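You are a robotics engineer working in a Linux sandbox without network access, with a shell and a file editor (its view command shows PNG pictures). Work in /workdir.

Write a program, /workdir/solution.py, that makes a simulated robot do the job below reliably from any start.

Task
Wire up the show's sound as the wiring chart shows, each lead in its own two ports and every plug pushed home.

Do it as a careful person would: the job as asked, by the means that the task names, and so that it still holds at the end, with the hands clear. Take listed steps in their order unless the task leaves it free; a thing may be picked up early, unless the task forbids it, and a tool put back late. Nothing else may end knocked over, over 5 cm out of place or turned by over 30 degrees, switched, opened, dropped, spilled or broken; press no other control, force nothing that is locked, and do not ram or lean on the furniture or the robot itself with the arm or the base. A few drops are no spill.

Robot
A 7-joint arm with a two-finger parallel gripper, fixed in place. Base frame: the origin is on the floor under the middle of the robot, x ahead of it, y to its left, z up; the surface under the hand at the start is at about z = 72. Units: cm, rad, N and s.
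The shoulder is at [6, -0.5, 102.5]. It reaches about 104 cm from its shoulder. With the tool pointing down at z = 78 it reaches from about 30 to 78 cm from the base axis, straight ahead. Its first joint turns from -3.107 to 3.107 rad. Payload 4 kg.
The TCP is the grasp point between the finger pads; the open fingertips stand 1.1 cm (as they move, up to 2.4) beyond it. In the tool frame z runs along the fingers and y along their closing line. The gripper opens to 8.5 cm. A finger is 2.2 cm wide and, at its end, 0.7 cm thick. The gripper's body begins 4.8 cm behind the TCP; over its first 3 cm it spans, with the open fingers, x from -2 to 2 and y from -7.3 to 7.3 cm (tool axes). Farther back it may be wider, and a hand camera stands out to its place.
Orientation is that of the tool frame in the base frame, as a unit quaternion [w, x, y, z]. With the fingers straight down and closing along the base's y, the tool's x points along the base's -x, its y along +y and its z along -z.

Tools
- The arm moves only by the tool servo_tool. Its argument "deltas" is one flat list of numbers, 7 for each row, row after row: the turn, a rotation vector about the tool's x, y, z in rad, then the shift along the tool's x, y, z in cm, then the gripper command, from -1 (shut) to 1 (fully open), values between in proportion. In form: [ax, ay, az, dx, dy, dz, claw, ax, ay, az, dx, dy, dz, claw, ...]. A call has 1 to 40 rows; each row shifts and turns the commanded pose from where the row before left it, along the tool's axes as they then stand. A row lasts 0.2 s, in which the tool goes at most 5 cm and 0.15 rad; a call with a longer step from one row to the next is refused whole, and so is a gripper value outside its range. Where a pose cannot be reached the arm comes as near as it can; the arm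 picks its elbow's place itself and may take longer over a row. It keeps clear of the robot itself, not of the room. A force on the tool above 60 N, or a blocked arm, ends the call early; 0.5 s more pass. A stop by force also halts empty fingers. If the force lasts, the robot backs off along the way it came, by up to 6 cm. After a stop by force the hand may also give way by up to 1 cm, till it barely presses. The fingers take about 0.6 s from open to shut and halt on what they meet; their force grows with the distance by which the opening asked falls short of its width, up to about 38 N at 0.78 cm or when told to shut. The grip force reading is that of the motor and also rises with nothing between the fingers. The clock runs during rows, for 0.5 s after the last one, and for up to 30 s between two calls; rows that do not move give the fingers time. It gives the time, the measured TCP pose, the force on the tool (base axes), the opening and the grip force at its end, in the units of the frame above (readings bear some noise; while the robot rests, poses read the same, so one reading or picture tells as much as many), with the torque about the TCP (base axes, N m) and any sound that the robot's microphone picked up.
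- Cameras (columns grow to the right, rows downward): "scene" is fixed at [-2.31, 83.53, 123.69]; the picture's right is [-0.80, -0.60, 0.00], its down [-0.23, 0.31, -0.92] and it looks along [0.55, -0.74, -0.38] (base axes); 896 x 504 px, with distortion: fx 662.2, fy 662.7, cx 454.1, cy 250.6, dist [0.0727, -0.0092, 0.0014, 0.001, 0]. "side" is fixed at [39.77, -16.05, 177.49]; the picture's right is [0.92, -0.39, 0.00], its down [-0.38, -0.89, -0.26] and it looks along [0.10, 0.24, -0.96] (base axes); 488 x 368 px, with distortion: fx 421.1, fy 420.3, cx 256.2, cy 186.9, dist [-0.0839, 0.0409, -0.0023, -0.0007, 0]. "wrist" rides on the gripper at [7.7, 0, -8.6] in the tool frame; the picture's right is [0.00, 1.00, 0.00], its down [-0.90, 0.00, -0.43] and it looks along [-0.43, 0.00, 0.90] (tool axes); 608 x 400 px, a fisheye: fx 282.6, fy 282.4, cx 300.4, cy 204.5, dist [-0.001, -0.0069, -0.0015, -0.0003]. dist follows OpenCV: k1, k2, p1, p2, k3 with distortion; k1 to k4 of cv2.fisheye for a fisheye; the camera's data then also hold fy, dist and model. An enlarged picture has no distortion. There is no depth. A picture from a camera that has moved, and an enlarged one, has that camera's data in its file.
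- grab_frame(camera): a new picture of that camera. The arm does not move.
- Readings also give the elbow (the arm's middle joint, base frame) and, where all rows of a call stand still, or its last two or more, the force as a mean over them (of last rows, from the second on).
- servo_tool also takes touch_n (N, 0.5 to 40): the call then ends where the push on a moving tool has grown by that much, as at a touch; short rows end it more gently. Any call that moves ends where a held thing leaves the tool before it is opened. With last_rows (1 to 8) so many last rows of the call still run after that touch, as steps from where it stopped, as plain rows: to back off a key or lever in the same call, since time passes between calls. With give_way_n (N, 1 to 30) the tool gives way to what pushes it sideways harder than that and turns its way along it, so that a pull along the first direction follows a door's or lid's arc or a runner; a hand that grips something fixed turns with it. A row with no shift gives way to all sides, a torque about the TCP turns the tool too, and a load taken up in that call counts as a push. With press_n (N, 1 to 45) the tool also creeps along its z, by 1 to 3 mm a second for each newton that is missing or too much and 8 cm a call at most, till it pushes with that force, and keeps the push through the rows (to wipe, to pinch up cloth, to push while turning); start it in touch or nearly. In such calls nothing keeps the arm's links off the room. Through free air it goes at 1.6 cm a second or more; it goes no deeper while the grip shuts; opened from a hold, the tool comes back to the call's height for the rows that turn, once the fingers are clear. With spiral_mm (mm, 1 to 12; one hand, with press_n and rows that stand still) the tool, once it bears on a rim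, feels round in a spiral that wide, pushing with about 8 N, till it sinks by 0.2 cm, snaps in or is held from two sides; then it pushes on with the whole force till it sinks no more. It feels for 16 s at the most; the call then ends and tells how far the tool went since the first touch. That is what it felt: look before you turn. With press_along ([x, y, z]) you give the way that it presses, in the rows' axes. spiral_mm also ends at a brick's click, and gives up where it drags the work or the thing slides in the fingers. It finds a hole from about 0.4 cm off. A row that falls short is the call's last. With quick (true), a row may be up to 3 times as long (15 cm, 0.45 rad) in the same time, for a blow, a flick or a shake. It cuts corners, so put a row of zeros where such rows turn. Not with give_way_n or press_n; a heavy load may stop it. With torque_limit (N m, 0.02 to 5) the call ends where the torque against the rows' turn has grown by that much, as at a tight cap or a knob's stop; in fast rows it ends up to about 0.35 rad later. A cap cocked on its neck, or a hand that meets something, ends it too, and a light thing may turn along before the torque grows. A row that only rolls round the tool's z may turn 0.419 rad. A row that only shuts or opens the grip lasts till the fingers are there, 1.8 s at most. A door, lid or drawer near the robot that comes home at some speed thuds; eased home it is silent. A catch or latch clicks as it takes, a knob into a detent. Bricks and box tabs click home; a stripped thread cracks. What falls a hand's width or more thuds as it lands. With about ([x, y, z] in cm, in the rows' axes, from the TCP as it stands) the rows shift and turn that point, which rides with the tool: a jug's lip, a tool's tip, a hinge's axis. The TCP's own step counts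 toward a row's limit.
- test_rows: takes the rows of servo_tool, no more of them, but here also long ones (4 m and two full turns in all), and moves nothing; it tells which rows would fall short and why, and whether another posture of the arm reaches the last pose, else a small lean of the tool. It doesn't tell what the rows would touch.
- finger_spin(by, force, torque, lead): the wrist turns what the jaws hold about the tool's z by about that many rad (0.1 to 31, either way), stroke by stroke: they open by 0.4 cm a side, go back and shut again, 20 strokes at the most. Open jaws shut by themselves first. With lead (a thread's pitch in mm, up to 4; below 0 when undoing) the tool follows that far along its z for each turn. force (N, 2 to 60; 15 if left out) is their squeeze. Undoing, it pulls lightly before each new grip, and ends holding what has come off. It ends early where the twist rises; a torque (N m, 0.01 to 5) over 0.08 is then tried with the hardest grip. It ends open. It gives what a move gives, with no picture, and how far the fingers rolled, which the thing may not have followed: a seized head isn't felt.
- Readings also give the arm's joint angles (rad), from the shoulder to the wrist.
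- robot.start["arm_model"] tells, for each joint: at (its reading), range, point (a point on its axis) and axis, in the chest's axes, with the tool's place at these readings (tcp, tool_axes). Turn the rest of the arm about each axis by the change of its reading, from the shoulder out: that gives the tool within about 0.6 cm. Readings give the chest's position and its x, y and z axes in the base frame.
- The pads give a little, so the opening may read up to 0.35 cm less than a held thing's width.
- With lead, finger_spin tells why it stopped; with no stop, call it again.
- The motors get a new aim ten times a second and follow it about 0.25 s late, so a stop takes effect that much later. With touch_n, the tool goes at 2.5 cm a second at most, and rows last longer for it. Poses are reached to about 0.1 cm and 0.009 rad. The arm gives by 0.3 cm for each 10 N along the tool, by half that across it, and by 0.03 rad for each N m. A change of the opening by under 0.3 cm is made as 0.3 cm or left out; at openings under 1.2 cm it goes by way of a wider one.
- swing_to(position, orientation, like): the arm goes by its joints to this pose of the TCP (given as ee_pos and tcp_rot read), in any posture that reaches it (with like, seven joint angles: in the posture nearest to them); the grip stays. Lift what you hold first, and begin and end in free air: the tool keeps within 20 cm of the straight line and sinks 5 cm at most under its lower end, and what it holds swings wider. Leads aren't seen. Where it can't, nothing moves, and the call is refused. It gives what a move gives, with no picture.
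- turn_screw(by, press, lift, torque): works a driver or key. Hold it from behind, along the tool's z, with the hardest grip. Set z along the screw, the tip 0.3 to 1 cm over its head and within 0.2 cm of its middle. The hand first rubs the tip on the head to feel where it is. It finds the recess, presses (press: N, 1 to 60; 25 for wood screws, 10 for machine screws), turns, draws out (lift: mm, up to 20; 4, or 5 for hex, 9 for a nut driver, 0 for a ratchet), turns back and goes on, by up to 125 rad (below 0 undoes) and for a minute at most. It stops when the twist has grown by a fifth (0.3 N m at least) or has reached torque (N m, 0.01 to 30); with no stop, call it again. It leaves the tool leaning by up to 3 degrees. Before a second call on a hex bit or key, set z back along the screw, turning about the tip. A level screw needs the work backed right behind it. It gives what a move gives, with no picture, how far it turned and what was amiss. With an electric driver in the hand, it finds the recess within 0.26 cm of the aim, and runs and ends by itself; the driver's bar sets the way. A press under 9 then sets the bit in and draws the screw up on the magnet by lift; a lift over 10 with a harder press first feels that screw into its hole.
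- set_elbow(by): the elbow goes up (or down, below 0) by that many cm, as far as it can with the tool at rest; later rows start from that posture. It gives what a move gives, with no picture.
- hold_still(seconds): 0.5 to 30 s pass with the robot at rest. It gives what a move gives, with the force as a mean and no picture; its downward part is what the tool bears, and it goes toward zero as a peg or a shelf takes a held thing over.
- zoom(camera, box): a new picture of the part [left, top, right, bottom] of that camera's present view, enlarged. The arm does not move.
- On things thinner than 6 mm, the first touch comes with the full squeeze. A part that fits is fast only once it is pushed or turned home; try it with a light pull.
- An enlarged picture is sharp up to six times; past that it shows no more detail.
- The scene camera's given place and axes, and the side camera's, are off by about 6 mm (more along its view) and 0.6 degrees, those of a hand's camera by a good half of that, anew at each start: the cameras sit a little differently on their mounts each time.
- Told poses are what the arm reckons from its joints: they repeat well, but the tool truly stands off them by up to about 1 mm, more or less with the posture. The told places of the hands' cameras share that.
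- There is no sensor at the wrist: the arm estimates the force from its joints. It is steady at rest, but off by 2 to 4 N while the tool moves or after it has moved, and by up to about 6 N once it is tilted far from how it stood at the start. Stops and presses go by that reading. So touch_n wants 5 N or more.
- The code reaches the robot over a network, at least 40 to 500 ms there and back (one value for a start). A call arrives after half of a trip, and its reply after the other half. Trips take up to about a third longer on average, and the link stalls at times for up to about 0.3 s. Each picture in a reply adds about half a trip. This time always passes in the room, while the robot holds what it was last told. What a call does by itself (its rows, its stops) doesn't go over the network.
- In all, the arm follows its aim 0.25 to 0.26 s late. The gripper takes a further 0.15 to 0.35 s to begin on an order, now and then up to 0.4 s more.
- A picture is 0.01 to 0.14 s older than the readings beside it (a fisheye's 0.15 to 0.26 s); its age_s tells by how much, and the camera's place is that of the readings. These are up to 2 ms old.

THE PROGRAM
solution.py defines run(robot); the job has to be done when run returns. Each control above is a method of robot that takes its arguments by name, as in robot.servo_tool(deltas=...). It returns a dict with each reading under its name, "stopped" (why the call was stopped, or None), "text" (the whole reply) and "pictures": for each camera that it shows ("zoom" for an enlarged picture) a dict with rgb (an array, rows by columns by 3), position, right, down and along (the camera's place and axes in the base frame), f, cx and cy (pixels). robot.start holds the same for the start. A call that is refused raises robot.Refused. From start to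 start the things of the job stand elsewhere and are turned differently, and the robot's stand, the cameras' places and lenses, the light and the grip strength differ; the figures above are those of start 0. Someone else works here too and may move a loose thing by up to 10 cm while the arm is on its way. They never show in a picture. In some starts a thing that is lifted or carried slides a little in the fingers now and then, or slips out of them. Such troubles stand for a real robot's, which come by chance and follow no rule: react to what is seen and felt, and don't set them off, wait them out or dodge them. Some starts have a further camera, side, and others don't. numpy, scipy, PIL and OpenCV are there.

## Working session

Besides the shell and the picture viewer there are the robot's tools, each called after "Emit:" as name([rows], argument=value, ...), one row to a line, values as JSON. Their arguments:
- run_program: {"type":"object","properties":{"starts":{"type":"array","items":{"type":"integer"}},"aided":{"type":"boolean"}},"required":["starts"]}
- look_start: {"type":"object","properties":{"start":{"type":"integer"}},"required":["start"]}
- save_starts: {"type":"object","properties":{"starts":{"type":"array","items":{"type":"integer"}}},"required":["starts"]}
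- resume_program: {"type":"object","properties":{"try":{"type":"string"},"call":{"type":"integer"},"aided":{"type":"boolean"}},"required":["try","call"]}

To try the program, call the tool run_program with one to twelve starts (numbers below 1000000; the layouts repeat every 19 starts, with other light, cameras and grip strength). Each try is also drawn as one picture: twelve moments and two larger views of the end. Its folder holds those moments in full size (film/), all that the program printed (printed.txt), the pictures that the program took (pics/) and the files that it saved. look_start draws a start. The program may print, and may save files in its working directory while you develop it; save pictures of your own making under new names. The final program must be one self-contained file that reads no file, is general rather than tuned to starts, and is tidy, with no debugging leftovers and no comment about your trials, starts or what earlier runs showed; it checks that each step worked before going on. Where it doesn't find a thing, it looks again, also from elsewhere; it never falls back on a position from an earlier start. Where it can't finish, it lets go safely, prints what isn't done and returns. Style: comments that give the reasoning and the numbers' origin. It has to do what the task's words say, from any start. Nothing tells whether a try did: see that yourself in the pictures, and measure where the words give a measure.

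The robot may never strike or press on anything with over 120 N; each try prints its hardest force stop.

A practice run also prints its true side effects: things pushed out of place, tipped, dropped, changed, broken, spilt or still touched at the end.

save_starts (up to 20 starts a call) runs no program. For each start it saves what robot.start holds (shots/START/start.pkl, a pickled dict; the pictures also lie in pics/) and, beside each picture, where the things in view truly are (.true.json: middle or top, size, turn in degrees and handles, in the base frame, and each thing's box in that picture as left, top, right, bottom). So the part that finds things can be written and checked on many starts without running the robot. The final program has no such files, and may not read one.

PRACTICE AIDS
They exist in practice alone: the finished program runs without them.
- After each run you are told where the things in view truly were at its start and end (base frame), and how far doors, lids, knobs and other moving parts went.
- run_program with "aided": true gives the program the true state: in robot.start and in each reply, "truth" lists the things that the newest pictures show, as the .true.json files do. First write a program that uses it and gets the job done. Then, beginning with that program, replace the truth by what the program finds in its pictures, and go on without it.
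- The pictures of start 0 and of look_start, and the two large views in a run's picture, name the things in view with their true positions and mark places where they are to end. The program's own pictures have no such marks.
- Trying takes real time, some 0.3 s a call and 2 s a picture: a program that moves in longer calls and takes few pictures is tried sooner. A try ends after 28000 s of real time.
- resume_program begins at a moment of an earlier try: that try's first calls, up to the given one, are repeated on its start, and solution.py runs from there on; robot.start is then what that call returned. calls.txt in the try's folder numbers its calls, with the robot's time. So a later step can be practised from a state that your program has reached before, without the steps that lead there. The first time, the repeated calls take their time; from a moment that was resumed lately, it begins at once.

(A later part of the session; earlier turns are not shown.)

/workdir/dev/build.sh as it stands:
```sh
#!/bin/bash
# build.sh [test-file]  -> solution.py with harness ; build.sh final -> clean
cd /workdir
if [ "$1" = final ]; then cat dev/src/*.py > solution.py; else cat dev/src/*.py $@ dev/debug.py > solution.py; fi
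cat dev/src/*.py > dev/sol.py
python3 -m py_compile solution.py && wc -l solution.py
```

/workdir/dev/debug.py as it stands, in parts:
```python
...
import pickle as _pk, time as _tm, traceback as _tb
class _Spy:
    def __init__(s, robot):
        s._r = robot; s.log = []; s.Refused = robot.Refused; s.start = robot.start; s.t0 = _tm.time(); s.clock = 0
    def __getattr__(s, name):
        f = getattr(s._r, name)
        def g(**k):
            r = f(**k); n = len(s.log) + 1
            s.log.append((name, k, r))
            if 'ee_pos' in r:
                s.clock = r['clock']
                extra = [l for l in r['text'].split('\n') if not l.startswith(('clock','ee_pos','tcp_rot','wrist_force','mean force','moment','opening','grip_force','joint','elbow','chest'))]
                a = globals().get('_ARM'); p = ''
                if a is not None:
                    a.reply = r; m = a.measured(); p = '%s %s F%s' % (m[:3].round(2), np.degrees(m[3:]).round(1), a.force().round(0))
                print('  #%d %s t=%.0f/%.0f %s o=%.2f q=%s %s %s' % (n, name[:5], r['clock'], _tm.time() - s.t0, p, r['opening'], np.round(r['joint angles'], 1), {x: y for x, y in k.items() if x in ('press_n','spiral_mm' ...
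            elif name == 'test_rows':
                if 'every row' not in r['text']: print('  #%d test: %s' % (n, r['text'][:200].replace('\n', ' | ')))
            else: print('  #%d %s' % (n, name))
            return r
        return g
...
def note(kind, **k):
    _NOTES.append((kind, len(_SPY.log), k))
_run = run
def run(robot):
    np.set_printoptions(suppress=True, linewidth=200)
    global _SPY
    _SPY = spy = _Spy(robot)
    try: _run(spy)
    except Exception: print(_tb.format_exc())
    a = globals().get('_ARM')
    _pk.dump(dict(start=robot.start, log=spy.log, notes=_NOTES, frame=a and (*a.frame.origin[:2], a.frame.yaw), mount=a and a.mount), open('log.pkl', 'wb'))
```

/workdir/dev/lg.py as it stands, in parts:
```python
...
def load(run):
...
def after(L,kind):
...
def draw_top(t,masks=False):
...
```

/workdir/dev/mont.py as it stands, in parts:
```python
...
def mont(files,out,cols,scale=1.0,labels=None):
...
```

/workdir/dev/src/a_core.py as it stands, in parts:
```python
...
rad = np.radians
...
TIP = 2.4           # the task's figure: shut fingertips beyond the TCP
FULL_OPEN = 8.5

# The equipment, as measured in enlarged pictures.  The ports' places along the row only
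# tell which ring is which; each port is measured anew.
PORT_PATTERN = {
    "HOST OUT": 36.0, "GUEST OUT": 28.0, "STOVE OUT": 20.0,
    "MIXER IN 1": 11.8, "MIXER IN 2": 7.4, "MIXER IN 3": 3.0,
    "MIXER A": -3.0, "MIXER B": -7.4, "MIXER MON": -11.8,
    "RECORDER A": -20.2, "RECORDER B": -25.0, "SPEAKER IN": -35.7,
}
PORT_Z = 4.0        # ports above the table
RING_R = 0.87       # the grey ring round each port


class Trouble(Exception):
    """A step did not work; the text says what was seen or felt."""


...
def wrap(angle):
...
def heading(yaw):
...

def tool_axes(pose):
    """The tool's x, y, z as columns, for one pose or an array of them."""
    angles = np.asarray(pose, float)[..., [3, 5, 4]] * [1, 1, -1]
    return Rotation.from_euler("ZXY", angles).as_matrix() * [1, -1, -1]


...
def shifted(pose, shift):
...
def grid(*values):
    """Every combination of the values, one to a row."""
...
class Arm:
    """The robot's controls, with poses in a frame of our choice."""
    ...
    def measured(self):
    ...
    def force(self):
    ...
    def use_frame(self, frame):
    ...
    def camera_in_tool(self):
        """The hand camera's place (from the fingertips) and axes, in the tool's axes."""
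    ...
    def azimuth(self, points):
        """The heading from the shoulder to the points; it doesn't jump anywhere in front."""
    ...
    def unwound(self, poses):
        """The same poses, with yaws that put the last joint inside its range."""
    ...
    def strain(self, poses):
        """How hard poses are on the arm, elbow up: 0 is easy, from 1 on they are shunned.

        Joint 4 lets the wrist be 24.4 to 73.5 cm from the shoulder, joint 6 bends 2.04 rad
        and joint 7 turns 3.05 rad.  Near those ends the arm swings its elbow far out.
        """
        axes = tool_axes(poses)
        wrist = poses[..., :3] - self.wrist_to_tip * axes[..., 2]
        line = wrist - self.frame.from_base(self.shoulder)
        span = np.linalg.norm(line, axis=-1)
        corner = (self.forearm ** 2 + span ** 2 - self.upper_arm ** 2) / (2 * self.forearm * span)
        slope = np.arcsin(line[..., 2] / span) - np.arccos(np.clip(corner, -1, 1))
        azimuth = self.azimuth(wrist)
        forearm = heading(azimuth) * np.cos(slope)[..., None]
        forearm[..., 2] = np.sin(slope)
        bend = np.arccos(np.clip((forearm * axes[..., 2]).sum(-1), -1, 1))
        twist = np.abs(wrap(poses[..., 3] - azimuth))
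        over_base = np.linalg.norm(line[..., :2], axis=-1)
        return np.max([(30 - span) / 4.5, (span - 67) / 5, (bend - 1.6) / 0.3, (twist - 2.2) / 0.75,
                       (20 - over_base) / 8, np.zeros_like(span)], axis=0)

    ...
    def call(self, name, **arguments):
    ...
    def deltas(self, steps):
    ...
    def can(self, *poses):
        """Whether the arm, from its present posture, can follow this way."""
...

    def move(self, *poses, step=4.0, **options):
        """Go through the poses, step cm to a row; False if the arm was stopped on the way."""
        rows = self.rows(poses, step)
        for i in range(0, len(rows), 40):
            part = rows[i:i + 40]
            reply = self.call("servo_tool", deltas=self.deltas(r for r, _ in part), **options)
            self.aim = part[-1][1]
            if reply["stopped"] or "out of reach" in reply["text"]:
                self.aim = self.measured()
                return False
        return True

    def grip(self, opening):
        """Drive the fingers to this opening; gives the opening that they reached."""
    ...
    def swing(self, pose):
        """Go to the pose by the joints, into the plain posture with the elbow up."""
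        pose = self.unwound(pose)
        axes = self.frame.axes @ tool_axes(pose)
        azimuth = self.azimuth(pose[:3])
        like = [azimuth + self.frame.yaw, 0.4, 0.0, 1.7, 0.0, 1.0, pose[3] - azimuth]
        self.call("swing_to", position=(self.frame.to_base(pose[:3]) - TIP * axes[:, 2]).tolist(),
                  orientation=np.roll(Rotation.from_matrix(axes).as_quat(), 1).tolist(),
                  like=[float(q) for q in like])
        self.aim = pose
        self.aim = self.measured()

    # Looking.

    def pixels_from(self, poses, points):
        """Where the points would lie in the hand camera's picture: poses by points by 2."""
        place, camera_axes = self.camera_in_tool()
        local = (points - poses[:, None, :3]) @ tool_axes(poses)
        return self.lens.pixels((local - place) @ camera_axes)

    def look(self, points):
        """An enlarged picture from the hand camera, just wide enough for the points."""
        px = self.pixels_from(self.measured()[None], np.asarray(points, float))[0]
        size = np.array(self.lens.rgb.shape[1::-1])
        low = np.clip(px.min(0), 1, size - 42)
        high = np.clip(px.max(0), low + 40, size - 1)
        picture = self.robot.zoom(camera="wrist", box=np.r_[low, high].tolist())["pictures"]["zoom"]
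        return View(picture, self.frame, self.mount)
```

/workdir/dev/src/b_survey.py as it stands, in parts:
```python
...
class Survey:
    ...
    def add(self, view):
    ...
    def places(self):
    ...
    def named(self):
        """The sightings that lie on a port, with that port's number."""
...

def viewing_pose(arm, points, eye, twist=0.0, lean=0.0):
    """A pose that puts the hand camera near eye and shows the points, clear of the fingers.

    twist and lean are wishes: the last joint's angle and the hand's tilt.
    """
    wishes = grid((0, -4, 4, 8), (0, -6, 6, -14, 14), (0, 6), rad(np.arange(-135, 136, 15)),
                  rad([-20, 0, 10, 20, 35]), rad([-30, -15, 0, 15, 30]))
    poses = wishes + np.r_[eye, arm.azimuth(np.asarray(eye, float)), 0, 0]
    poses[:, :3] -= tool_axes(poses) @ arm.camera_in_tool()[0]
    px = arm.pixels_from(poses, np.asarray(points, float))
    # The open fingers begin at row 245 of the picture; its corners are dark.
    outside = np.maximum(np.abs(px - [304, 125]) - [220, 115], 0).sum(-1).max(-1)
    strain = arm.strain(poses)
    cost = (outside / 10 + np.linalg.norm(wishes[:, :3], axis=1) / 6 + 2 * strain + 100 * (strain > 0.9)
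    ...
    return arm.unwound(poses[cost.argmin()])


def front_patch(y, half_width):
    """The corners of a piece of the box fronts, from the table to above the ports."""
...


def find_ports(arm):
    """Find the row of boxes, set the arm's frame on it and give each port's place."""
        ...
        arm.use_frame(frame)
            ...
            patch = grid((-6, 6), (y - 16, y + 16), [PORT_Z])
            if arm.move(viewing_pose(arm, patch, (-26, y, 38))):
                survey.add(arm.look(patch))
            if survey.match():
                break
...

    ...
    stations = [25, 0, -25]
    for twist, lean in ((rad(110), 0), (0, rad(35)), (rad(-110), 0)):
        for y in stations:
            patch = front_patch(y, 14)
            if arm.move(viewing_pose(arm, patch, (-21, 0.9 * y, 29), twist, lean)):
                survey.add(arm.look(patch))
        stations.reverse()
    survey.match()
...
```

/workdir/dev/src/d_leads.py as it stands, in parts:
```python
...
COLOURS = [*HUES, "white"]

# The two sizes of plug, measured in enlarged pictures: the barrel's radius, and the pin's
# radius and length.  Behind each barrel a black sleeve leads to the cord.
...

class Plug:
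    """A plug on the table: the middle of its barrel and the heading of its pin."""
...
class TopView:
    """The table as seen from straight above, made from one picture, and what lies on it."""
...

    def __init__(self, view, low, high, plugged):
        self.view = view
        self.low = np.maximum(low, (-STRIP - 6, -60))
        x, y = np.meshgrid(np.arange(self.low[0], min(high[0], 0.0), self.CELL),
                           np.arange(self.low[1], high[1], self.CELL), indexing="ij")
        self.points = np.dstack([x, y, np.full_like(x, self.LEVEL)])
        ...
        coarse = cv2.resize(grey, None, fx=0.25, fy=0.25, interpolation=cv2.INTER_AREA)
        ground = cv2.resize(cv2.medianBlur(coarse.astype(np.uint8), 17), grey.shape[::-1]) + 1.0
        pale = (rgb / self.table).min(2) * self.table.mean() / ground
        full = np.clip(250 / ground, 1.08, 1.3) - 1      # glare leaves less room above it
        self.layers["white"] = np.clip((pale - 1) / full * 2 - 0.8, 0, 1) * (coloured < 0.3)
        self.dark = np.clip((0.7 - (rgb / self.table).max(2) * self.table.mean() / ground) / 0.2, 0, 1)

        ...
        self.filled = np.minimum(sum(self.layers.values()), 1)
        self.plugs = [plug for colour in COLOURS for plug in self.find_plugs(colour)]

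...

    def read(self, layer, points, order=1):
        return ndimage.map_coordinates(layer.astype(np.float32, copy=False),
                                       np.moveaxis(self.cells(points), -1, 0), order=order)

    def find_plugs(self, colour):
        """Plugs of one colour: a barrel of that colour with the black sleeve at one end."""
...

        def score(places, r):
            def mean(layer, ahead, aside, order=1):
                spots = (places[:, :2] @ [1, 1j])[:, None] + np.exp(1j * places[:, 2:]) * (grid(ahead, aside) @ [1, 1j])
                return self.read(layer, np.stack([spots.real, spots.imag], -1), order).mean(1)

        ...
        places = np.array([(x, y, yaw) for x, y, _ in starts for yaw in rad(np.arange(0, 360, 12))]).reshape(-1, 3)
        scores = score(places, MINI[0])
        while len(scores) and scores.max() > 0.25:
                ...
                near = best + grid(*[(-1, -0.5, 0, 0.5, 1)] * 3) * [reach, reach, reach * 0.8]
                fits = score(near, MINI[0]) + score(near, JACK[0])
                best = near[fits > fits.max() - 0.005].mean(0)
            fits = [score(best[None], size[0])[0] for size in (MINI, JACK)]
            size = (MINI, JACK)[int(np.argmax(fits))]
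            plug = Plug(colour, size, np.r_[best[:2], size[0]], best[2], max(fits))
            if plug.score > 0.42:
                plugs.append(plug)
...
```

View /workdir/dev/m1.png

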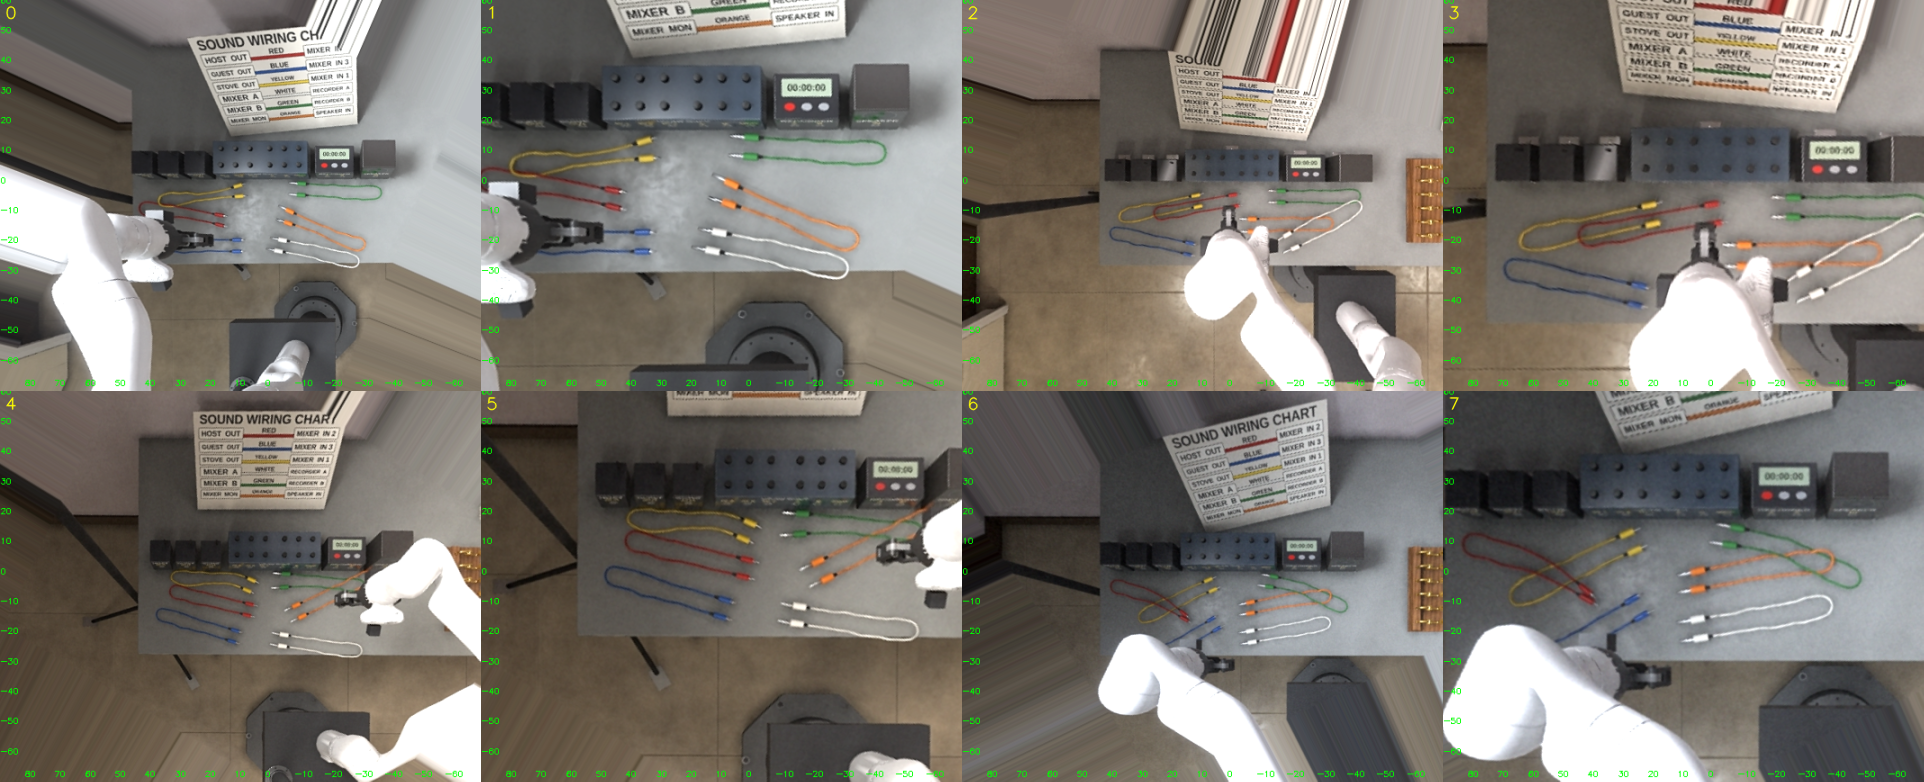

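```bash
cd /workdir/dev/src && python3 - <<'E'
import re
s=open('a_core.py').read()
s=s.replace('''"RECORDER A": -20.2, "RECORDER B": -25.0, "SPEAKER IN": -35.7,''','''"RECORDER A": -20.3, "RECORDER B": -25.1, "SPEAKER IN": -35.7,''')
s=s.replace('''        return np.max([(30 - span) / 4.5, (span - 67) / 5, (bend - 1.6) / 0.3, (twist - 2.2) / 0.75,
                       (20 - over_base) / 8, np.zeros_like(span)], axis=0)''','''        return np.max([(32 - span) / 6.5, (span - 66) / 6, (bend - 1.6) / 0.3, (twist - 2.0) / 0.95,
                       (22 - over_base) / 10, np.zeros_like(span)], axis=0)''')
s=s.replace('''    def move(self, *poses, step=4.0, **options):
        """Go through the poses, step cm to a row; False if the arm was stopped on the way."""
        rows = self.rows(poses, step)
''','''    def move(self, *poses, step=4.0, rest=0, **options):
        """Go through the poses, step cm to a row, then stand for rest rows.

        Gives False if the arm was stopped or fell short.
        """
        rows = self.rows(poses, step) + [(np.zeros(6), poses[-1])] * rest
''')
s=s.replace('''        self.aim = pose
        self.aim = self.measured()

    # Looking.
''','''        self.aim = pose
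        self.aim = self.measured()

    def is_plain(self):
        """Whether the elbow is about up and the wrist not turned over, as strain assumes."""
        q = self.reply["joint angles"]
        return q[1] > -0.45 and abs(q[2]) < 0.7 and abs(q[4]) < 1.3

    # Looking.
''')
s=s.replace('''        """An enlarged picture from the hand camera, just wide enough for the points."""
''','''        """An enlarged picture from the hand camera, just wide enough for the points.

        The picture is a quarter of a second old, so the move before it has to end with
        STILL rows of rest.
        """
''')
s=s.replace('''FULL_OPEN = 8.5
''','''FULL_OPEN = 8.5
STILL = 3           # rows of rest (0.2 s each) that let the arm settle for a picture
''')
s=s.replace('''class Trouble(Exception):''','''# The two sizes of plug: the barrel's radius, and the pin's radius and length.  The mini
# plugs belong in the six ports on the left, whose holes are the narrow ones.  Behind each
# barrel a black sleeve leads to the cord.
MINI, JACK = (0.6, 0.175, 1.4), (0.7, 0.32, 3.0)
BARREL, SLEEVE, CORD_R = 2.8, 1.0, 0.225
CORD_LENGTH = 48.0
STRIP = 28.0        # depth of the table before the boxes


class Trouble(Exception):''').replace("RING_R = 0.87       # the grey ring round each port\n\n\n","RING_R = 0.87       # the grey ring round each port\n\n")
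open('a_core.py','w').write(s)

s=open('b_survey.py').read()
a=s.index('def viewing_pose');b=s.index('def front_patch')
s=s[:a]+'''def viewing_pose(arm, points, eye, yaw=0.0, tilt=rad(10)):
    """A pose that puts the hand camera near eye and shows the points, clear of the fingers.

    yaw and tilt are wishes.
    """
    wishes = grid((0, -4, 4, 8), (0, -6, 6, -14, 14), (0, 3, 7), rad(np.arange(-165, 166, 15)),
                  rad([-15, 0, 10, 20]), rad([-30, -15, 0, 15, 30]))
    poses = wishes + np.r_[eye, yaw, 0, 0]
    poses[:, :3] -= tool_axes(poses) @ arm.camera_in_tool()[0]
    px = arm.pixels_from(poses, np.asarray(points, float))
    # The fingers begin at row 232 of the picture; its corners are dark.
    outside = np.maximum(np.abs(px - [304, 118]) - [220, 112], 0).sum(-1).max(-1)
    strain = arm.strain(poses)
    cost = (outside / 10 + np.linalg.norm(wishes[:, :3], axis=1) / 6 + 4 * strain + 100 * (strain > 0.8)
            + np.abs(wishes[:, 3]) + 2 * np.abs(poses[:, 4] - tilt) + 2 * np.abs(poses[:, 5]))
    return arm.unwound(poses[cost.argmin()])


def go_high(arm, pose):
    """Go to a pose well above the boxes, and arrive with the elbow up."""
    if not (arm.can(pose) and arm.move(pose, rest=STILL) and arm.is_plain()):
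        arm.swing(pose)
        arm.move(pose, rest=STILL)


'''+s[b:]
s=s.replace('''            if arm.move(viewing_pose(arm, patch, (-26, y, 38))):
                survey.add(arm.look(patch))
''','''            go_high(arm, viewing_pose(arm, patch, (-24, y, 40), arm.azimuth(np.array([-24, y, 0])) + 1.5))
            survey.add(arm.look(patch))
''')
s=s.replace('''    for twist, lean in ((rad(110), 0), (0, rad(35)), (rad(-110), 0)):
        for y in stations:
            patch = front_patch(y, 14)
            if arm.move(viewing_pose(arm, patch, (-21, 0.9 * y, 29), twist, lean)):
                survey.add(arm.look(patch))
''','''    for twist, tilt in ((rad(100), 0), (0, rad(20)), (rad(-100), 0)):
        for y in stations:
            patch, eye = front_patch(y, 14), np.array([-20, 0.9 * y, 32])
            go_high(arm, viewing_pose(arm, patch, eye, arm.azimuth(eye) + twist, tilt))
            survey.add(arm.look(patch))
''')
open('b_survey.py','w').write(s)

s=open('d_leads.py').read()
a=s.index('# The two sizes of plug');b=s.index('class Plug')
s=s[:a].rstrip()+'\n\n\n'+s[b:]
s=s.replace('def __init__(self, view, low, high, plugged):','def __init__(self, view, low, high, sizes, plugged):')
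s=s.replace("self.low = np.maximum(low, (-STRIP - 6, -60))","self.low = np.maximum(low, (-STRIP - 1, -54))")
s=s.replace("np.arange(self.low[1], high[1], self.CELL)","np.arange(self.low[1], min(high[1], 46), self.CELL)")
s=s.replace('''        full = np.clip(250 / ground, 1.08, 1.3) - 1      # glare leaves less room above it
        self.layers["white"] = np.clip((pale - 1) / full * 2 - 0.8, 0, 1) * (coloured < 0.3)
''','''        full = np.minimum(1.75 * ground, 245) - ground   # glare leaves less room above it
        self.layers["white"] = np.clip((pale - ground) / np.maximum(full, 20) * 3 - 1, 0, 1) * (coloured < 0.3)
''').replace("pale = (rgb / self.table).min(2) * self.table.mean() / ground","pale = (rgb / self.table).min(2) * self.table.mean()")
s=s.replace("ground = cv2.resize(cv2.medianBlur(coarse.astype(np.uint8), 17), grey.shape[::-1]) + 1.0","ground = cv2.resize(ndimage.percentile_filter(coarse, 60, size=15), grey.shape[::-1]) + 1.0")
s=s.replace("self.plugs = [plug for colour in COLOURS for plug in self.find_plugs(colour)]","self.plugs = [plug for colour, size in sizes.items() for plug in self.find_plugs(colour, size)]")
s=s.replace("def find_plugs(self, colour):","def find_plugs(self, colour, size):").replace("def score(places, r):","def score(places, r=size[0]):")
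s=s.replace("scores = score(places, MINI[0])","scores = score(places)").replace("fits = score(near, MINI[0]) + score(near, JACK[0])","fits = score(near)").replace("fits.max() - 0.005","fits.max() - 0.003")
s=s.replace('''            fits = [score(best[None], size[0])[0] for size in (MINI, JACK)]
            size = (MINI, JACK)[int(np.argmax(fits))]
            plug = Plug(colour, size, np.r_[best[:2], size[0]], best[2], max(fits))
''','''            plug = Plug(colour, size, np.r_[best[:2], size[0]], best[2], fits.max())
''')
s=s.rstrip()+'''

    def trace(self, plug):
        """The cord from a plug on, as far as it can be followed: a point every 0.5 cm."""
        own = self.layers[plug.colour]
        # Going on under another lead costs little, over the bare table much.
        gain = cv2.GaussianBlur(1.5 * own + 0.45 * (self.filled - own), (0, 0), 0.15 / self.CELL) - 0.5
        paths = np.array([[plug.at(-BARREL / 2 - SLEEVE) @ [1, 1j, 0]]])
        yaws, totals = np.array([plug.yaw + np.pi]), np.zeros(1)
        turns = rad(np.arange(-24, 25, 4))      # a cord bends no tighter than 1.2 cm
        best = (0, paths[0])
        for _ in range(int(2 * CORD_LENGTH)):
            yaws = (yaws[:, None] + turns).ravel()
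            ends = np.repeat(paths[:, -1], len(turns)) + 0.5 * np.exp(1j * yaws)
            gains = np.where(self.read(self.seen, flat(ends)) > 0.5, self.read(gain, flat(ends)), -0.5)
            totals = (totals[:, None] - 2 * turns ** 2).ravel() + gains
            keep = np.argsort(-totals)[:150]
            paths = np.column_stack([paths[keep // len(turns)], ends[keep]])
            yaws, totals = yaws[keep], totals[keep]
            if totals[0] > best[0]:
                best = (totals[0], paths[0])
            elif totals[0] < best[0] - 1.5:
                break
        return flat(best[1], CORD_R)

    def draw(self, layer, points, width, value):
        """Set layer to value along a line through the points."""
        cells = np.round(16 * self.cells(points)[:, ::-1]).astype(np.int32)
        cv2.polylines(layer, [cells], False, value, max(1, round(width / self.CELL)), shift=4)

    def heights(self, target=None, cord=None):
        """How high the leads lie at each cell, without one plug and a stretch of its cord."""
        own = self.layers[target.colour].copy() if target else 0
        rest = self.filled - own
        if target:
            self.draw(own, target.at(np.array([-1.6, 1.2])), 2 * target.size[0] + 0.6, 0)
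            pin = target.at(np.array([1.4, 1.4 + target.size[2]]))
            self.draw(own, pin, 1.1, 0)
            if target.colour != "white":    # a bare pin glints like the white lead
                glint = self.layers["white"].copy()
                self.draw(glint, pin, 1.1, 0)
                rest = rest - self.layers["white"] + glint
            if cord is not None and len(cord) > 1:
                self.draw(own, cord, 0.95, 0)
        heights = ((own + rest > 0.5) * 2 * CORD_R).astype(np.float32)
        for plug in self.plugs:
            if plug is not target:
                r, pin_r, pin = plug.size
                self.draw(heights, plug.at(np.array([-2.2, 1.4 + pin - pin_r])), max(2 * pin_r, 0.5), r + 0.35)
                self.draw(heights, plug.at(np.array([-1.1, 1.1])), 2 * r, 2 * r)
        return heights

'''
s=s.replace('''                return self.read(layer, np.stack([spots.real, spots.imag], -1), order).mean(1)''','''                return self.read(layer, flat(spots)).mean(1)''').replace("def mean(layer, ahead, aside, order=1):","def mean(layer, ahead, aside):")
s=s.replace('''    def read(self, layer, points, order=1):
        return ndimage.map_coordinates(layer.astype(np.float32, copy=False),
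                                       np.moveaxis(self.cells(points), -1, 0), order=order)''','''    def read(self, layer, points):
        return ndimage.map_coordinates(layer, np.moveaxis(self.cells(points), -1, 0), order=1, output=float)''')
open('d_leads.py','w').write(s)
s=open('a_core.py').read()
s=s.replace('''def tool_axes(pose):''','''def flat(places, z=0.0):
    """Points at height z from places on the table that are given as x + iy."""
    return np.stack([places.real, places.imag, np.full(places.shape, z)], -1)


def tool_axes(pose):''')
open('a_core.py','w').write(s)
E
cat > e_plan.py <<'E'

# ------------------------------------------------------------------------ planning grasps

PAD = 1.1           # half the width of a finger
FINGER = 0.75       # its thickness at the tip


def hand_outline(opening):
    """Points on the hand's outside, from the fingertips, in tool axes.

    The measures were taken from side views of the gripper.
    """
    w = opening / 2
    back = np.r_[0, 0.5, 1.2:11.5:0.7]
    side = np.interp(back, (0, 0.5, 3.3, 4, 8.7, 10, 11.5),
                     (w + FINGER, w + 1.35, w + 1.5, w + 3.05, 6.3, 6.4, 4.5))
    depth = np.interp(back, (3.3, 4), (PAD, 1.4))
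    parts = [np.column_stack([i * depth, j * side, -back]) for i in (-1, 1) for j in (-1, 1)]
    parts.append(grid((-1.95, 1.95), (-w - 2, w + 2), -np.arange(3.9, 11.5, 0.9)))     # inner links
    parts += [flat(3.75 * np.exp(1j * rad(np.arange(0, 360, 30))), z) for z in (-11.4, -13, -15, -19, -26)]
    parts.append(grid((-5.5, -3.3), (-1.5, 1.5), (-10.2, -12, -13.7)))                 # box at the back
    parts += [grid([x], (-1.3, 1.3), [z]) for x, z in ((6.5, -11.5), (7.7, -11), (8.9, -10.4), (10, -12.8))]
    parts.append(grid((4, 7.8), (-4.5, 0, 4.5), (-15.4, -18.4)))                       # wrist module
    return np.concatenate(parts)


def placed(poses, points):
    """Points given in tool axes from the fingertips, for each pose: poses by points by 3."""
    return poses[..., None, :3] + points @ np.swapaxes(tool_axes(poses), -1, -2)


class Desk:
    """The ports, the plugs that are in them, and all that the hand has to keep clear of."""

    def __init__(self, ports):
        self.ports = ports
        self.plugged = {}       # port's name: colour of the lead in it

    def obstacles(self):
        """Boxes as (low corner, high corner); sizes as measured in enlarged pictures."""
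        y = {name: port[1] for name, port in self.ports.items()}
        left, speaker = y["HOST OUT"], y["SPEAKER IN"]
        boxes = [
            ((0, speaker - 4.6, -9), (10, left + 3.1, 8.4)),                        # all the fronts
            ((1.5, y["RECORDER B"] - 3.5, 0), (10, y["MIXER IN 1"] + 2.5, 10)),     # knobs and keys
            ((3.9, y["STOVE OUT"] - 3.1, 0), (7, left + 3.1, 12.5)),                # aerials
            ((0, speaker - 4.6, 0), (9, speaker + 4.6, 14.4)),
            ((11, speaker, 0), (50, left, 34)),                                     # the chart
            ((-30, left + 16, -9), (30, 200, 200)),                                 # a stand by the table
            ((-40, -200, 0), (50, speaker - 19, 15)),                               # ornaments
        ]
        boxes += [(self.ports[name] - (BARREL + SLEEVE, 0.7, 0.7), self.ports[name] + (0, 0.7, 0.7))
                  for name in self.plugged]
        return np.array(boxes, np.float32)

    def clearance(self, poses, opening):
        """The least distance from the hand to an obstacle; below 0 they overlap."""
        points = placed(poses, hand_outline(opening)).astype(np.float32)
        first, last = points.reshape(-1, 3).min(0), points.reshape(-1, 3).max(0)
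        least = np.full(poses.shape[:-1], 5.0)
        for low, high in self.obstacles():
            if (first < high + 5).all() and (last > low - 5).all():
                out = np.maximum(low - points, points - high)
                distance = np.linalg.norm(np.maximum(out, 0), axis=-1) + np.minimum(out.max(-1), 0)
                least = np.minimum(least, distance.min(-1))
        return least


class Hold:
    """Where a plug sits in the hand: the middle of its barrel's front, from the fingertips
    in tool axes, and the hand's tilt at which the plug is level.  The pads see to the rest."""

    def __init__(self, front, tilt):
        self.front, self.tilt = np.array([front[0], 0, front[2]]), tilt

    def at(self, ahead):
        return self.front + np.multiply.outer(ahead, [np.cos(self.tilt), 0, np.sin(self.tilt)])

    def pose(self, front, roll):
        """The hand's pose that has the barrel's front there, pointing into the boxes."""
        pose = np.array([0, 0, 0, 0, self.tilt, roll])
        return shifted(pose, front - tool_axes(pose) @ self.front)


class Grasp:
    """A pose to shut the fingers in, their opening before, and the width they should meet."""

    def __init__(self, kind, pose, opening, width, cost):
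        self.kind, self.pose, self.opening, self.width, self.cost = kind, pose, opening, width, cost

    def above(self, height):
        """On the way in: straight above, but for the hand's roll."""
        yaw, _, roll = self.pose[3:]
        return shifted(self.pose, height * (np.array([0, 0, 1]) - np.tan(roll) * heading(yaw + np.pi / 2)))

    def hold(self, plug):
        return Hold((plug.at(BARREL / 2) - self.pose[:3]) @ tool_axes(self.pose), self.pose[4])


def crushing(top, heights, poses, opening, width):
    """How deep, on average, the fingers would press into leads on their way down and shut."""
    sweep = np.linspace(width / 2, opening / 2 + FINGER + 0.1, 9)
    along = np.linspace(-PAD - 0.1, PAD + 0.1, 9)
    knuckle = opening / 2 + np.array([1.05, 1.35])
    points = placed(poses, np.concatenate([grid(along, np.r_[-sweep, sweep], [0]),
                                           grid(along[2:-2], np.r_[-knuckle, knuckle], [-0.5])]))
    return np.maximum(top.read(heights, points) - np.maximum(points[..., 2], 0.05), 0).mean(1)


def cheapest(arm, desk, kind, poses, opening, width, cost, count=12):
    """The cheapest of the poses that the arm reaches and that clear the boxes, as grasps."""
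    poses = arm.unwound(poses)
    strain = arm.strain(poses)
    cost = cost + 2 * strain ** 2
    order = np.array([i for i in np.argsort(cost) if strain[i] < 1 and cost[i] < 10], int)
    grasps = []
    for part in np.array_split(order, len(order) // 300 + 1):
        if len(grasps) >= count or not len(part):
            break
        clear = desk.clearance(poses[part], opening)
        grasps += [Grasp(kind, poses[i], opening, width, cost[i] + max(0, 0.7 - c))
                   for i, c in zip(part, clear) if c > 0.2]
    return grasps


def across(points, yaws, tilts, rolls, floors, opening):
    """Poses that take a round thing, at points on its axis, with the lowest corner of the
    fingers at the heights floors; and how long a line the pads then touch on it."""
    lowest = PAD * np.abs(np.sin(tilts)) * np.cos(rolls) + (opening / 2 + FINGER) * np.abs(np.sin(rolls))
    past = (points[:, 2] - floors - lowest) / np.cos(rolls)
    tips = points + (past * np.sin(rolls))[:, None] * heading(yaws + np.pi / 2)
    tips[:, 2] = floors + lowest
    touch = PAD + np.clip(past / np.maximum(np.abs(np.tan(tilts)), 0.1), -PAD, PAD)
    return np.column_stack([tips, yaws, tilts, rolls]), touch


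def plugging_grasps(arm, desk, top, plug):
    """Grasps across the barrel from which the plug can go straight into a port.

    The camera is on the pin's side, where it sees the pin.  The fingers point some 14
    degrees ahead, which lifts the camera over the boxes and keeps the links off their
    fronts, and take the barrel's rear two thirds.
    """
    heights, r = top.heights(plug), plug.size[0]
    ahead, turn, tilt, roll = grid((-0.45, -0.7, -0.25), rad([0, -7, 7]), rad([6, 10, 14, 18]),
                                   rad(np.arange(-12, 13, 3))).T
    grasps = []
    for gap in (0.5, 0.3):
        opening = 2 * (r + gap)
        poses, touch = across(plug.at(ahead), plug.yaw + turn, tilt, roll, 0.05, opening)
        cost = (150 * crushing(top, heights, poses, opening, 2 * r) + 3 * np.abs(turn) + 3 * np.abs(roll)
                + 3 * np.abs(tilt - rad(14)) + np.abs(ahead + 0.45) + 2 * (0.5 - gap) + 10 * (touch < 1.15))
        grasps += cheapest(arm, desk, "plug", poses, opening, 2 * r, cost)
    return sorted((grasp for grasp in grasps if grasp.cost < 3), key=lambda grasp: grasp.cost)


def end_grasps(arm, desk, top, plug, press=0.0):
    """Grasps on the barrel's two end faces, over the pin and the sleeve."""
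    heights, r = top.heights(plug, top.trace(plug)[:6]), plug.size[0]
    side, off, tilt, turn = grid((-1, 1), (0, -0.35, 0.35, 0.7), rad([4, 8, 12, 16, 20, 25]), rad([0, -6, 6])).T
    yaws = plug.yaw + side * np.pi / 2 + turn
    tips = plug.middle - (off * np.cos(tilt))[:, None] * heading(yaws)
    tips[:, 2] = r + 0.38 - press - off * np.sin(tilt)
    poses = np.column_stack([tips, yaws, tilt, 0 * tilt])
    cost = 1 + 150 * crushing(top, heights, poses, 3.6, BARREL) + np.abs(off) + 2 * tilt + 4 * np.abs(turn)
    return sorted(cheapest(arm, desk, "ends", poses, 3.6, BARREL, cost), key=lambda grasp: grasp.cost)

E
cat > f_work.py <<'E'

# --------------------------------------------------------------------------- the work

class Job:
    """Takes the plugs to their ports, one by one."""

    def __init__(self, arm, desk, wiring):
        self.arm, self.desk, self.wiring = arm, desk, wiring
        self.sizes = {colour: MINI if desk.ports[ends[0]][1] > 0 else JACK for colour, ends in wiring.items()}

    # Getting about.

    def is_clear(self, way, margin):
        poses = np.array([pose for _, pose in self.arm.rows(way, 1.5)])
        here = self.desk.clearance(self.arm.aim, self.arm.opening)
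        there = self.desk.clearance(way[-1], self.arm.opening)
        return self.desk.clearance(poses, self.arm.opening).min() > min(margin, here - 0.1, there - 0.1)

    def travel(self, goal, rest=STILL):
        """Take the empty hand to a pose, straight or else by way of a height above the boxes."""
        arm = self.arm

        def raised(pose):
            return np.r_[min(pose[0], -4), pose[1], max(pose[2], 18), pose[3:]]

        ways = [[goal], [raised(goal), goal], [raised(arm.aim), goal], [raised(arm.aim), raised(goal), goal]]
        for way in ways:
            if self.is_clear(way, 1.5) and arm.can(*way):
                if not arm.move(*way, rest=rest):
                    raise Trouble("the arm was stopped on its way")
                return
        self.tidy_posture(goal)
        if not (arm.can(*ways[1]) and arm.move(*ways[1], rest=rest)):
            raise Trouble("a pose is out of reach")

    def tidy_posture(self, near):
        """Go by the joints into the plain posture, high up and far from the boxes."""
        arm = self.arm
        arm.move(np.r_[min(arm.aim[0], -6), arm.aim[1], max(arm.aim[2], 26), arm.aim[3:]])
        arm.swing(np.r_[-15, np.clip(near[1], -28, 28), 28, near[3], 0, 0])

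    def top_view(self, low, high):
        view = self.arm.look(grid((low[0], high[0] + 0.3), (low[1], high[1]), [0]))
        return TopView(view, np.subtract(low, 4), np.add(high, 4), self.sizes,
                       [self.desk.ports[name] for name in self.desk.plugged])

    def look_over(self, y):
        """The whole depth of the table, 17 cm to either side of y."""
        low, high = (-STRIP, y - 17), (0, y + 17)
        pose = viewing_pose(self.arm, grid((-STRIP, 0.5), (y - 17, y + 17), [0]), (-14, y, 38))
        self.travel(pose)
        if not self.arm.is_plain():
            go_high(self.arm, pose)
        return self.top_view(low, high)

    def look_at(self, plug, grasp):
        """A close view of a plug from about where its grasp begins; gives it as now seen."""
        arm = self.arm
        pose = grasp.above(8)
        eye = placed(pose, arm.camera_in_tool()[0][None])[0]
        # From over the boxes their edge hides the plug, and from the side it seems shifted.
        if eye[0] > -2 or grasp.kind != "plug":
            eye = np.array([min(plug.middle[0], -6), plug.middle[1], 27])
            pose = viewing_pose(arm, plug.middle + grid((-5, 5), (-5, 5), [0]), eye, grasp.pose[3])
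        self.travel(pose)
        top = self.top_view(plug.middle[:2] - 5.5, np.minimum(plug.middle[:2] + 5.5, (0, 99)))
        same = [p for p in top.plugs if p.colour == plug.colour and np.linalg.norm(p.middle - plug.middle) < 1.5]
        if not same:
            raise Trouble(f"the {plug.colour} plug is no longer where it was")
        return top, min(same, key=lambda p: np.linalg.norm(p.middle - plug.middle))

    def take(self, grasp, squeeze=0.0):
        """Go down on a thing and shut the fingers on it."""
        arm = self.arm
        arm.opening = grasp.opening
        self.travel(grasp.above(2), rest=2)
        before = arm.force()
        arrived = arm.move(grasp.pose, step=0.7, rest=2)
        if not arrived or (grasp.kind != "ends" and (arm.force() - before)[2] > 9):
            arm.move(grasp.above(6))
            raise Trouble("a finger came down on something")
        width = arm.grip(squeeze)
        # The pads give, so the reading may be up to 0.35 short.
        if not -0.35 < width - grasp.width < 0.15:
            arm.grip(grasp.opening)
            arm.move(grasp.above(6))
            raise Trouble(f"the fingers shut to {width:.2f} cm, not {grasp.width:.2f}")

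    def look_in_hand(self, hold, size):
        ends = hold.at(np.array([-BARREL - SLEEVE, size[2] + 0.8]))
        return self.arm.look(placed(self.arm.measured(), (ends[:, None] + [(0, -1.5, 0), (0, 1.5, 0)]).reshape(-1, 3)))

    def best_roll(self, hold, port):
        """The roll about the plug's axis that is easiest on the arm at this port, or None."""
        rolls = rad(np.arange(-45, 46, 5))
        poses = np.array([[hold.pose(port - (back, 0, 0), roll) for back in (0, 4.5)] for roll in rolls])
        strain = self.arm.strain(poses.reshape(-1, 6)).reshape(-1, 2).max(1)
        clear = self.desk.clearance(poses[:, 0], 2.2)
        cost = 3 * strain ** 2 + np.abs(rolls) + 100 * ((strain > 1) | (clear < 0.15))
        return rolls[cost.argmin()] if cost.min() < 100 else None

    def carry(self, grasp, goal):
        """Lift the plug, turn it well away from the boxes and bring it before its port."""
        arm = self.arm
        lifted = grasp.above(6)
        for x, z in ((-10, 6.5), (-8, 8), (-13, 6.5), (-7, 12), (-10, 16)):
            out = np.r_[min(lifted[0], x), lifted[1], z, lifted[3:]]
            turned = np.r_[x, goal[1], z, goal[3:]]
            for way in ([lifted, turned, goal], [lifted, out, turned, goal]):
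                if self.is_clear(way[:-1], 1.0) and arm.can(*way):
                    if not arm.move(*way, step=2.5, rest=STILL):
                        raise Trouble("the arm was stopped while it carried a plug")
                    return
        raise Trouble("no way to the port was found")

    def press(self, force, **options):
        """Push straight at the boxes with that force; True if the plug was heard to snap."""
        arm = self.arm
        reply = arm.call("servo_tool", deltas=arm.deltas([np.zeros(6)] * 3), press_n=force,
                         press_along=tool_axes(arm.aim)[0].tolist(), **options)
        arm.aim = arm.measured()
        return "snap" in reply["text"]

    def let_go(self, opening):
        arm = self.arm
        arm.grip(opening)
        away = shifted(arm.aim, (-0.5, 0, 0))
        arm.move(away, shifted(away, -6 * tool_axes(away)[:, 2]), step=2)

    def plug_in(self, plug, grasp, name):
        arm, port = self.arm, self.desk.ports[name]
        self.take(grasp)
        hold = grasp.hold(plug)
        note('hand', hold=hold, plug=plug, cam=arm.camera_in_tool()); self.look_in_hand(hold, plug.size)
        roll = self.best_roll(hold, port)
        pin = plug.size[2]
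        self.carry(grasp, arm.unwound(hold.pose(port - (pin + 2.5, 0, 0), roll)))
        note('hand', hold=hold, plug=plug, cam=arm.camera_in_tool()); self.look_in_hand(hold, plug.size)
        arm.move(arm.unwound(hold.pose(port - (pin + 0.35, 0, 0), roll)), step=1.2)
        snapped = self.press(30, spiral_mm=3)
        self.desk.plugged[name] = plug.colour
        say('front', placed(arm.measured(), hold.front[None])[0] - port, snapped)
        self.let_go(2.4)
        return snapped

E
cd /workdir; python3 - <<'E'
s=open('dev/debug.py').read()
s=s.replace("class _Spy:","_OUT = open('debug.txt', 'w')\ndef say(*a):\n    print(*[x.round(2) if isinstance(x, np.ndarray) else round(float(x), 2) if isinstance(x, float) else x for x in a], file=_OUT, flush=True)\nclass _Spy:")
s=s.replace("print('  #","say('  #").replace("except Exception: print(_tb.format_exc())","except Exception: say(_tb.format_exc()); print(_tb.format_exc()[-300:])")
s=s.replace("_NOTES.append((kind, len(_SPY.log), k))","_NOTES.append((kind, len(_SPY.log), {a: (dict(vars(b)) if hasattr(b, '__dict__') else b) for a, b in k.items()}))")
s=s.replace("m[:3].round(2), np.degrees(m[3:]).round(1)","m[:3].round(2), np.degrees(wrap(m[3:])).round(0)")
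s=s.replace("' | '.join(extra)))","' | '.join(extra)[:330]))")
open('dev/debug.py','w').write(s)
E
cat > dev/t2.py <<'E'
import os
WIRING = {"red": ("HOST OUT", "MIXER IN 2"), "blue": ("GUEST OUT", "MIXER IN 3"), "yellow": ("STOVE OUT", "MIXER IN 1"),
          "white": ("MIXER A", "RECORDER A"), "green": ("MIXER B", "RECORDER B"), "orange": ("MIXER MON", "SPEAKER IN")}
def run(robot):
    n = int(os.getcwd().split('start')[-1].split('/')[0]) if 'start' in os.getcwd() else 0
    say(os.getcwd())
    arm = Arm(robot)
    ports = find_ports(arm); s = arm.survey
    say('frame', arm.frame.origin, np.degrees(arm.frame.yaw), 'mount', np.degrees(arm.mount[:3]), arm.mount[3:])
    say('ports', np.array([p[1] for p in ports.values()]), list(ports.values())[0])
    say('counts', np.bincount([n for _, _, n in s.named()], minlength=12), 'miss', np.percentile(s.miss, [50, 90, 100]))
    note('ports', ports=ports)
    patch = grid([12], (-24, 24), [0]).tolist() + grid([28], (-26, 26), [32]).tolist()
    go_high(arm, viewing_pose(arm, patch, (-20, 0, 44), rad(-110), 0)); note('chart'); arm.look(patch)
    job = Job(arm, Desk(ports), WIRING); desk = job.desk
    for colour, y, name in (('yellow', 18, 'STOVE OUT'), ('green', -18, 'RECORDER B'), ('orange', -10, 'SPEAKER IN'), ('red', 15, 'HOST OUT')):
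        try:
            top = job.look_over(y)
            plugs = sorted([p for p in top.plugs if p.colour == colour], key=lambda p: p.middle[0])
            say(colour, [(p.middle.round(1), round(np.degrees(p.yaw))) for p in plugs])
            if colour in ('yellow', 'green') and plugs:
                plug = plugs[-1]; press = (0.1, 0.25, 0.4)[n % 3] * (colour == 'yellow')
                g = end_grasps(arm, desk, top, plug, press)
                if g:
                    t2, plug2 = job.look_at(plug, g[0]); g = end_grasps(arm, desk, t2, plug2, press)[0]
                    say('END', press, g.pose[:3], np.degrees(g.pose[3:]))
                    try:
                        job.take(g, 2.55)
                        arm.move(g.above(1.5), shifted(g.above(1.5), (-7, 0, 0)), shifted(g.above(0.4), (-7, 0, 0)), step=1.5)
                        say('ENDOK', colour, press, arm.reply['opening'])
                        arm.grip(3.6); arm.move(shifted(arm.aim, (0, 0, 6)))
                    except Trouble as e: say('ENDFAIL', colour, press, e)
                    top = job.look_over(y)
                    plugs = sorted([p for p in top.plugs if p.colour == colour], key=lambda p: p.middle[0])
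            for plug in plugs:
                g = [g for g in plugging_grasps(arm, desk, top, plug) if job.best_roll(g.hold(plug), ports[name]) is not None]
                if not g: say('no grasp'); continue
                top, plug = job.look_at(plug, g[0])
                g = [g for g in plugging_grasps(arm, desk, top, plug) if job.best_roll(g.hold(plug), ports[name]) is not None][0]
                say('GRASP', colour, g.pose[:3], np.degrees(g.pose[3:]), g.opening, g.cost)
                job.plug_in(plug, g, name)
                patch = ports[name] + grid((-5, 0), (-4, 4), (-1, 1))
                job.travel(viewing_pose(arm, patch, ports[name] + (-7, 0, 24))); note('seat', name=name); arm.look(patch)
                break
        except (Trouble, IndexError) as e:
            say('TROUBLE', repr(e))
            if arm.opening == 0: job.let_go(2.4)
E
dev/build.sh dev/t2.py; cat > /tmp/a.py <<'E'
import sys;sys.path.insert(0,'dev')
from lg import *
SZ={c:MINI for c in('red','blue','yellow')}|{c:JACK for c in('white','green','orange')}
class Rb:pass
ims=[]
for i in range(12):
    L=load(f'runs/012_start{i}');rb=Rb();rb.start=L['start'];arm=Arm(rb);arm.use_frame(L['F']);desk=Desk([k for kd,n,k in L['notes'] if kd=='ports'][0]['ports'])
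    out=[];t0=time.time()
    for v,k in after(L,'table'):
        t=TopView(v,(-40,k['y']-19),(0,k['y']+19),SZ,[]);im=draw_top(t,True)
        for p in t.plugs:
            if k['y']==0:continue
            c=t.trace(p);cv2.polylines(im,[np.array([t.px(q) for q in c])],False,(0,0,0),1)
            g=plugging_grasps(arm,desk,t,p);e=end_grasps(arm,desk,t,p)
            out.append('%s%.1f:%s/%s'%(p.colour[0],-p.middle[0],'%.1f'%g[0].cost if g else '-','%.1f'%e[0].cost if e else '-'))
        if k['y']!=0 and i in(1,3,4,5,6,10):ims.append(im)
    print(i,'%.1fs'%(time.time()-t0),' '.join(out))
mont(ims,'dev/m1.png',4,0.8)
E
python3 /tmp/a.py
```

```text
1136 solution.py
0 2.0s w23.9:0.0/1.1 w20.2:0.0/1.1 g1.5:-/1.9 g5.3:0.5/1.1 o14.6:0.0/1.1 o10.6:0.0/1.1 r15.1:0.5/1.1 r11.8:0.4/1.1 b20.1:0.1/1.1 b23.9:0.2/1.1 y5.6:0.4/1.1 y2.1:-/1.7
1 1.8s w23.6:0.0/1.1 w19.8:0.0/1.1 g5.0:0.5/1.1 g1.7:-/2.0 o10.3:0.0/1.1 o13.8:0.0/1.1 r15.9:-/1.4 r14.0:-/1.8 b15.9:0.1/1.1 b19.2:0.1/1.1 y6.3:0.0/1.1 y2.9:-/1.5
2 1.6s w25.0:0.4/1.1 w21.3:0.1/1.1 o14.3:0.0/1.1 o10.7:0.0/1.1 r16.2:0.9/1.1 r12.4:0.8/1.1 b23.8:0.3/1.1 b20.1:0.2/1.1 y7.0:1.7/1.1 y3.5:-/1.3 y0.1:-/-
3 2.1s w24.0:-/1.7 w20.5:1.2/1.7 g1.8:-/1.6 g5.6:0.4/1.1 o13.0:0.1/1.1 o17.5:0.2/1.1 o29.2:-/3.5 r11.6:0.3/1.1 r16.7:1.8/1.1 r14.7:2.6/1.1 b23.1:2.6/1.1 b19.6:2.2/1.1 y5.6:2.7/1.1 y1.9:-/2.3 y0.2:-/- y0.2:-/-
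4 1.5s w23.4:0.1/1.1 w19.8:0.0/1.1 g5.0:0.8/1.1 g1.6:-/1.9 o15.9:0.3/1.7 o12.1:0.0/1.1 b15.5:0.3/1.1 b19.1:0.3/1.1 y8.6:0.9/1.1 y5.0:0.7/1.1
5 1.7s w21.1:0.0/1.1 g2.7:-/1.6 g6.4:0.7/1.1 o16.3:0.1/1.1 o12.5:0.1/1.1 r10.5:0.0/1.1 r13.5:0.8/1.1 b15.5:0.2/1.1 b12.2:0.1/1.1 y6.1:0.2/1.1
6 1.5s w17.5:0.9/1.2 w21.8:0.5/2.8 g2.9:-/1.1 g6.7:0.2/1.1 o12.3:0.1/1.1 o16.5:0.0/1.1 b24.0:2.2/1.1 b20.3:1.9/1.1 y4.4:1.6/1.1 y8.1:2.2/1.1
7 1.6s w21.9:0.0/1.1 w25.4:0.2/1.1 g5.2:1.2/1.1 g1.6:-/2.6 o11.9:0.0/1.1 o15.2:0.0/1.1 r15.2:0.6/1.1 r11.4:0.5/1.1 b22.3:0.4/1.1 b18.9:0.7/1.1 y7.3:0.5/1.1 y3.6:2.5/1.3
8 1.4s g3.6:2.1/1.1 g7.3:0.0/1.1 o11.8:0.0/1.1 o7.6:0.0/1.1 r9.7:2.4/1.1 r14.8:2.2/1.1 b19.0:0.3/1.1 b22.6:0.4/1.1 y5.5:0.0/1.1 y2.1:-/2.7
9 1.7s w25.4:0.0/1.1 w21.6:0.0/1.1 o11.8:0.0/1.1 o15.4:0.0/1.1 r14.9:0.5/1.1 r11.2:0.4/1.1 b20.0:0.9/1.1 b23.6:1.1/1.1 y6.7:1.3/1.1 y3.2:-/1.6 y0.1:-/-
10 1.3s w24.2:1.1/1.2 w20.4:0.8/1.2 g3.5:-/1.1 g7.2:0.3/1.1 r16.3:0.3/1.1 r12.7:-/1.1 b16.6:0.9/1.1 b20.4:1.1/1.1
11 1.6s g5.9:1.4/1.1 g2.3:-/1.9 g0.2:-/- o14.2:-/1.7 o12.5:-/1.5 r10.9:0.4/1.1 r15.8:0.4/1.1 b15.3:0.0/1.1 y6.5:0.5/1.1 y2.8:-/1.4
```

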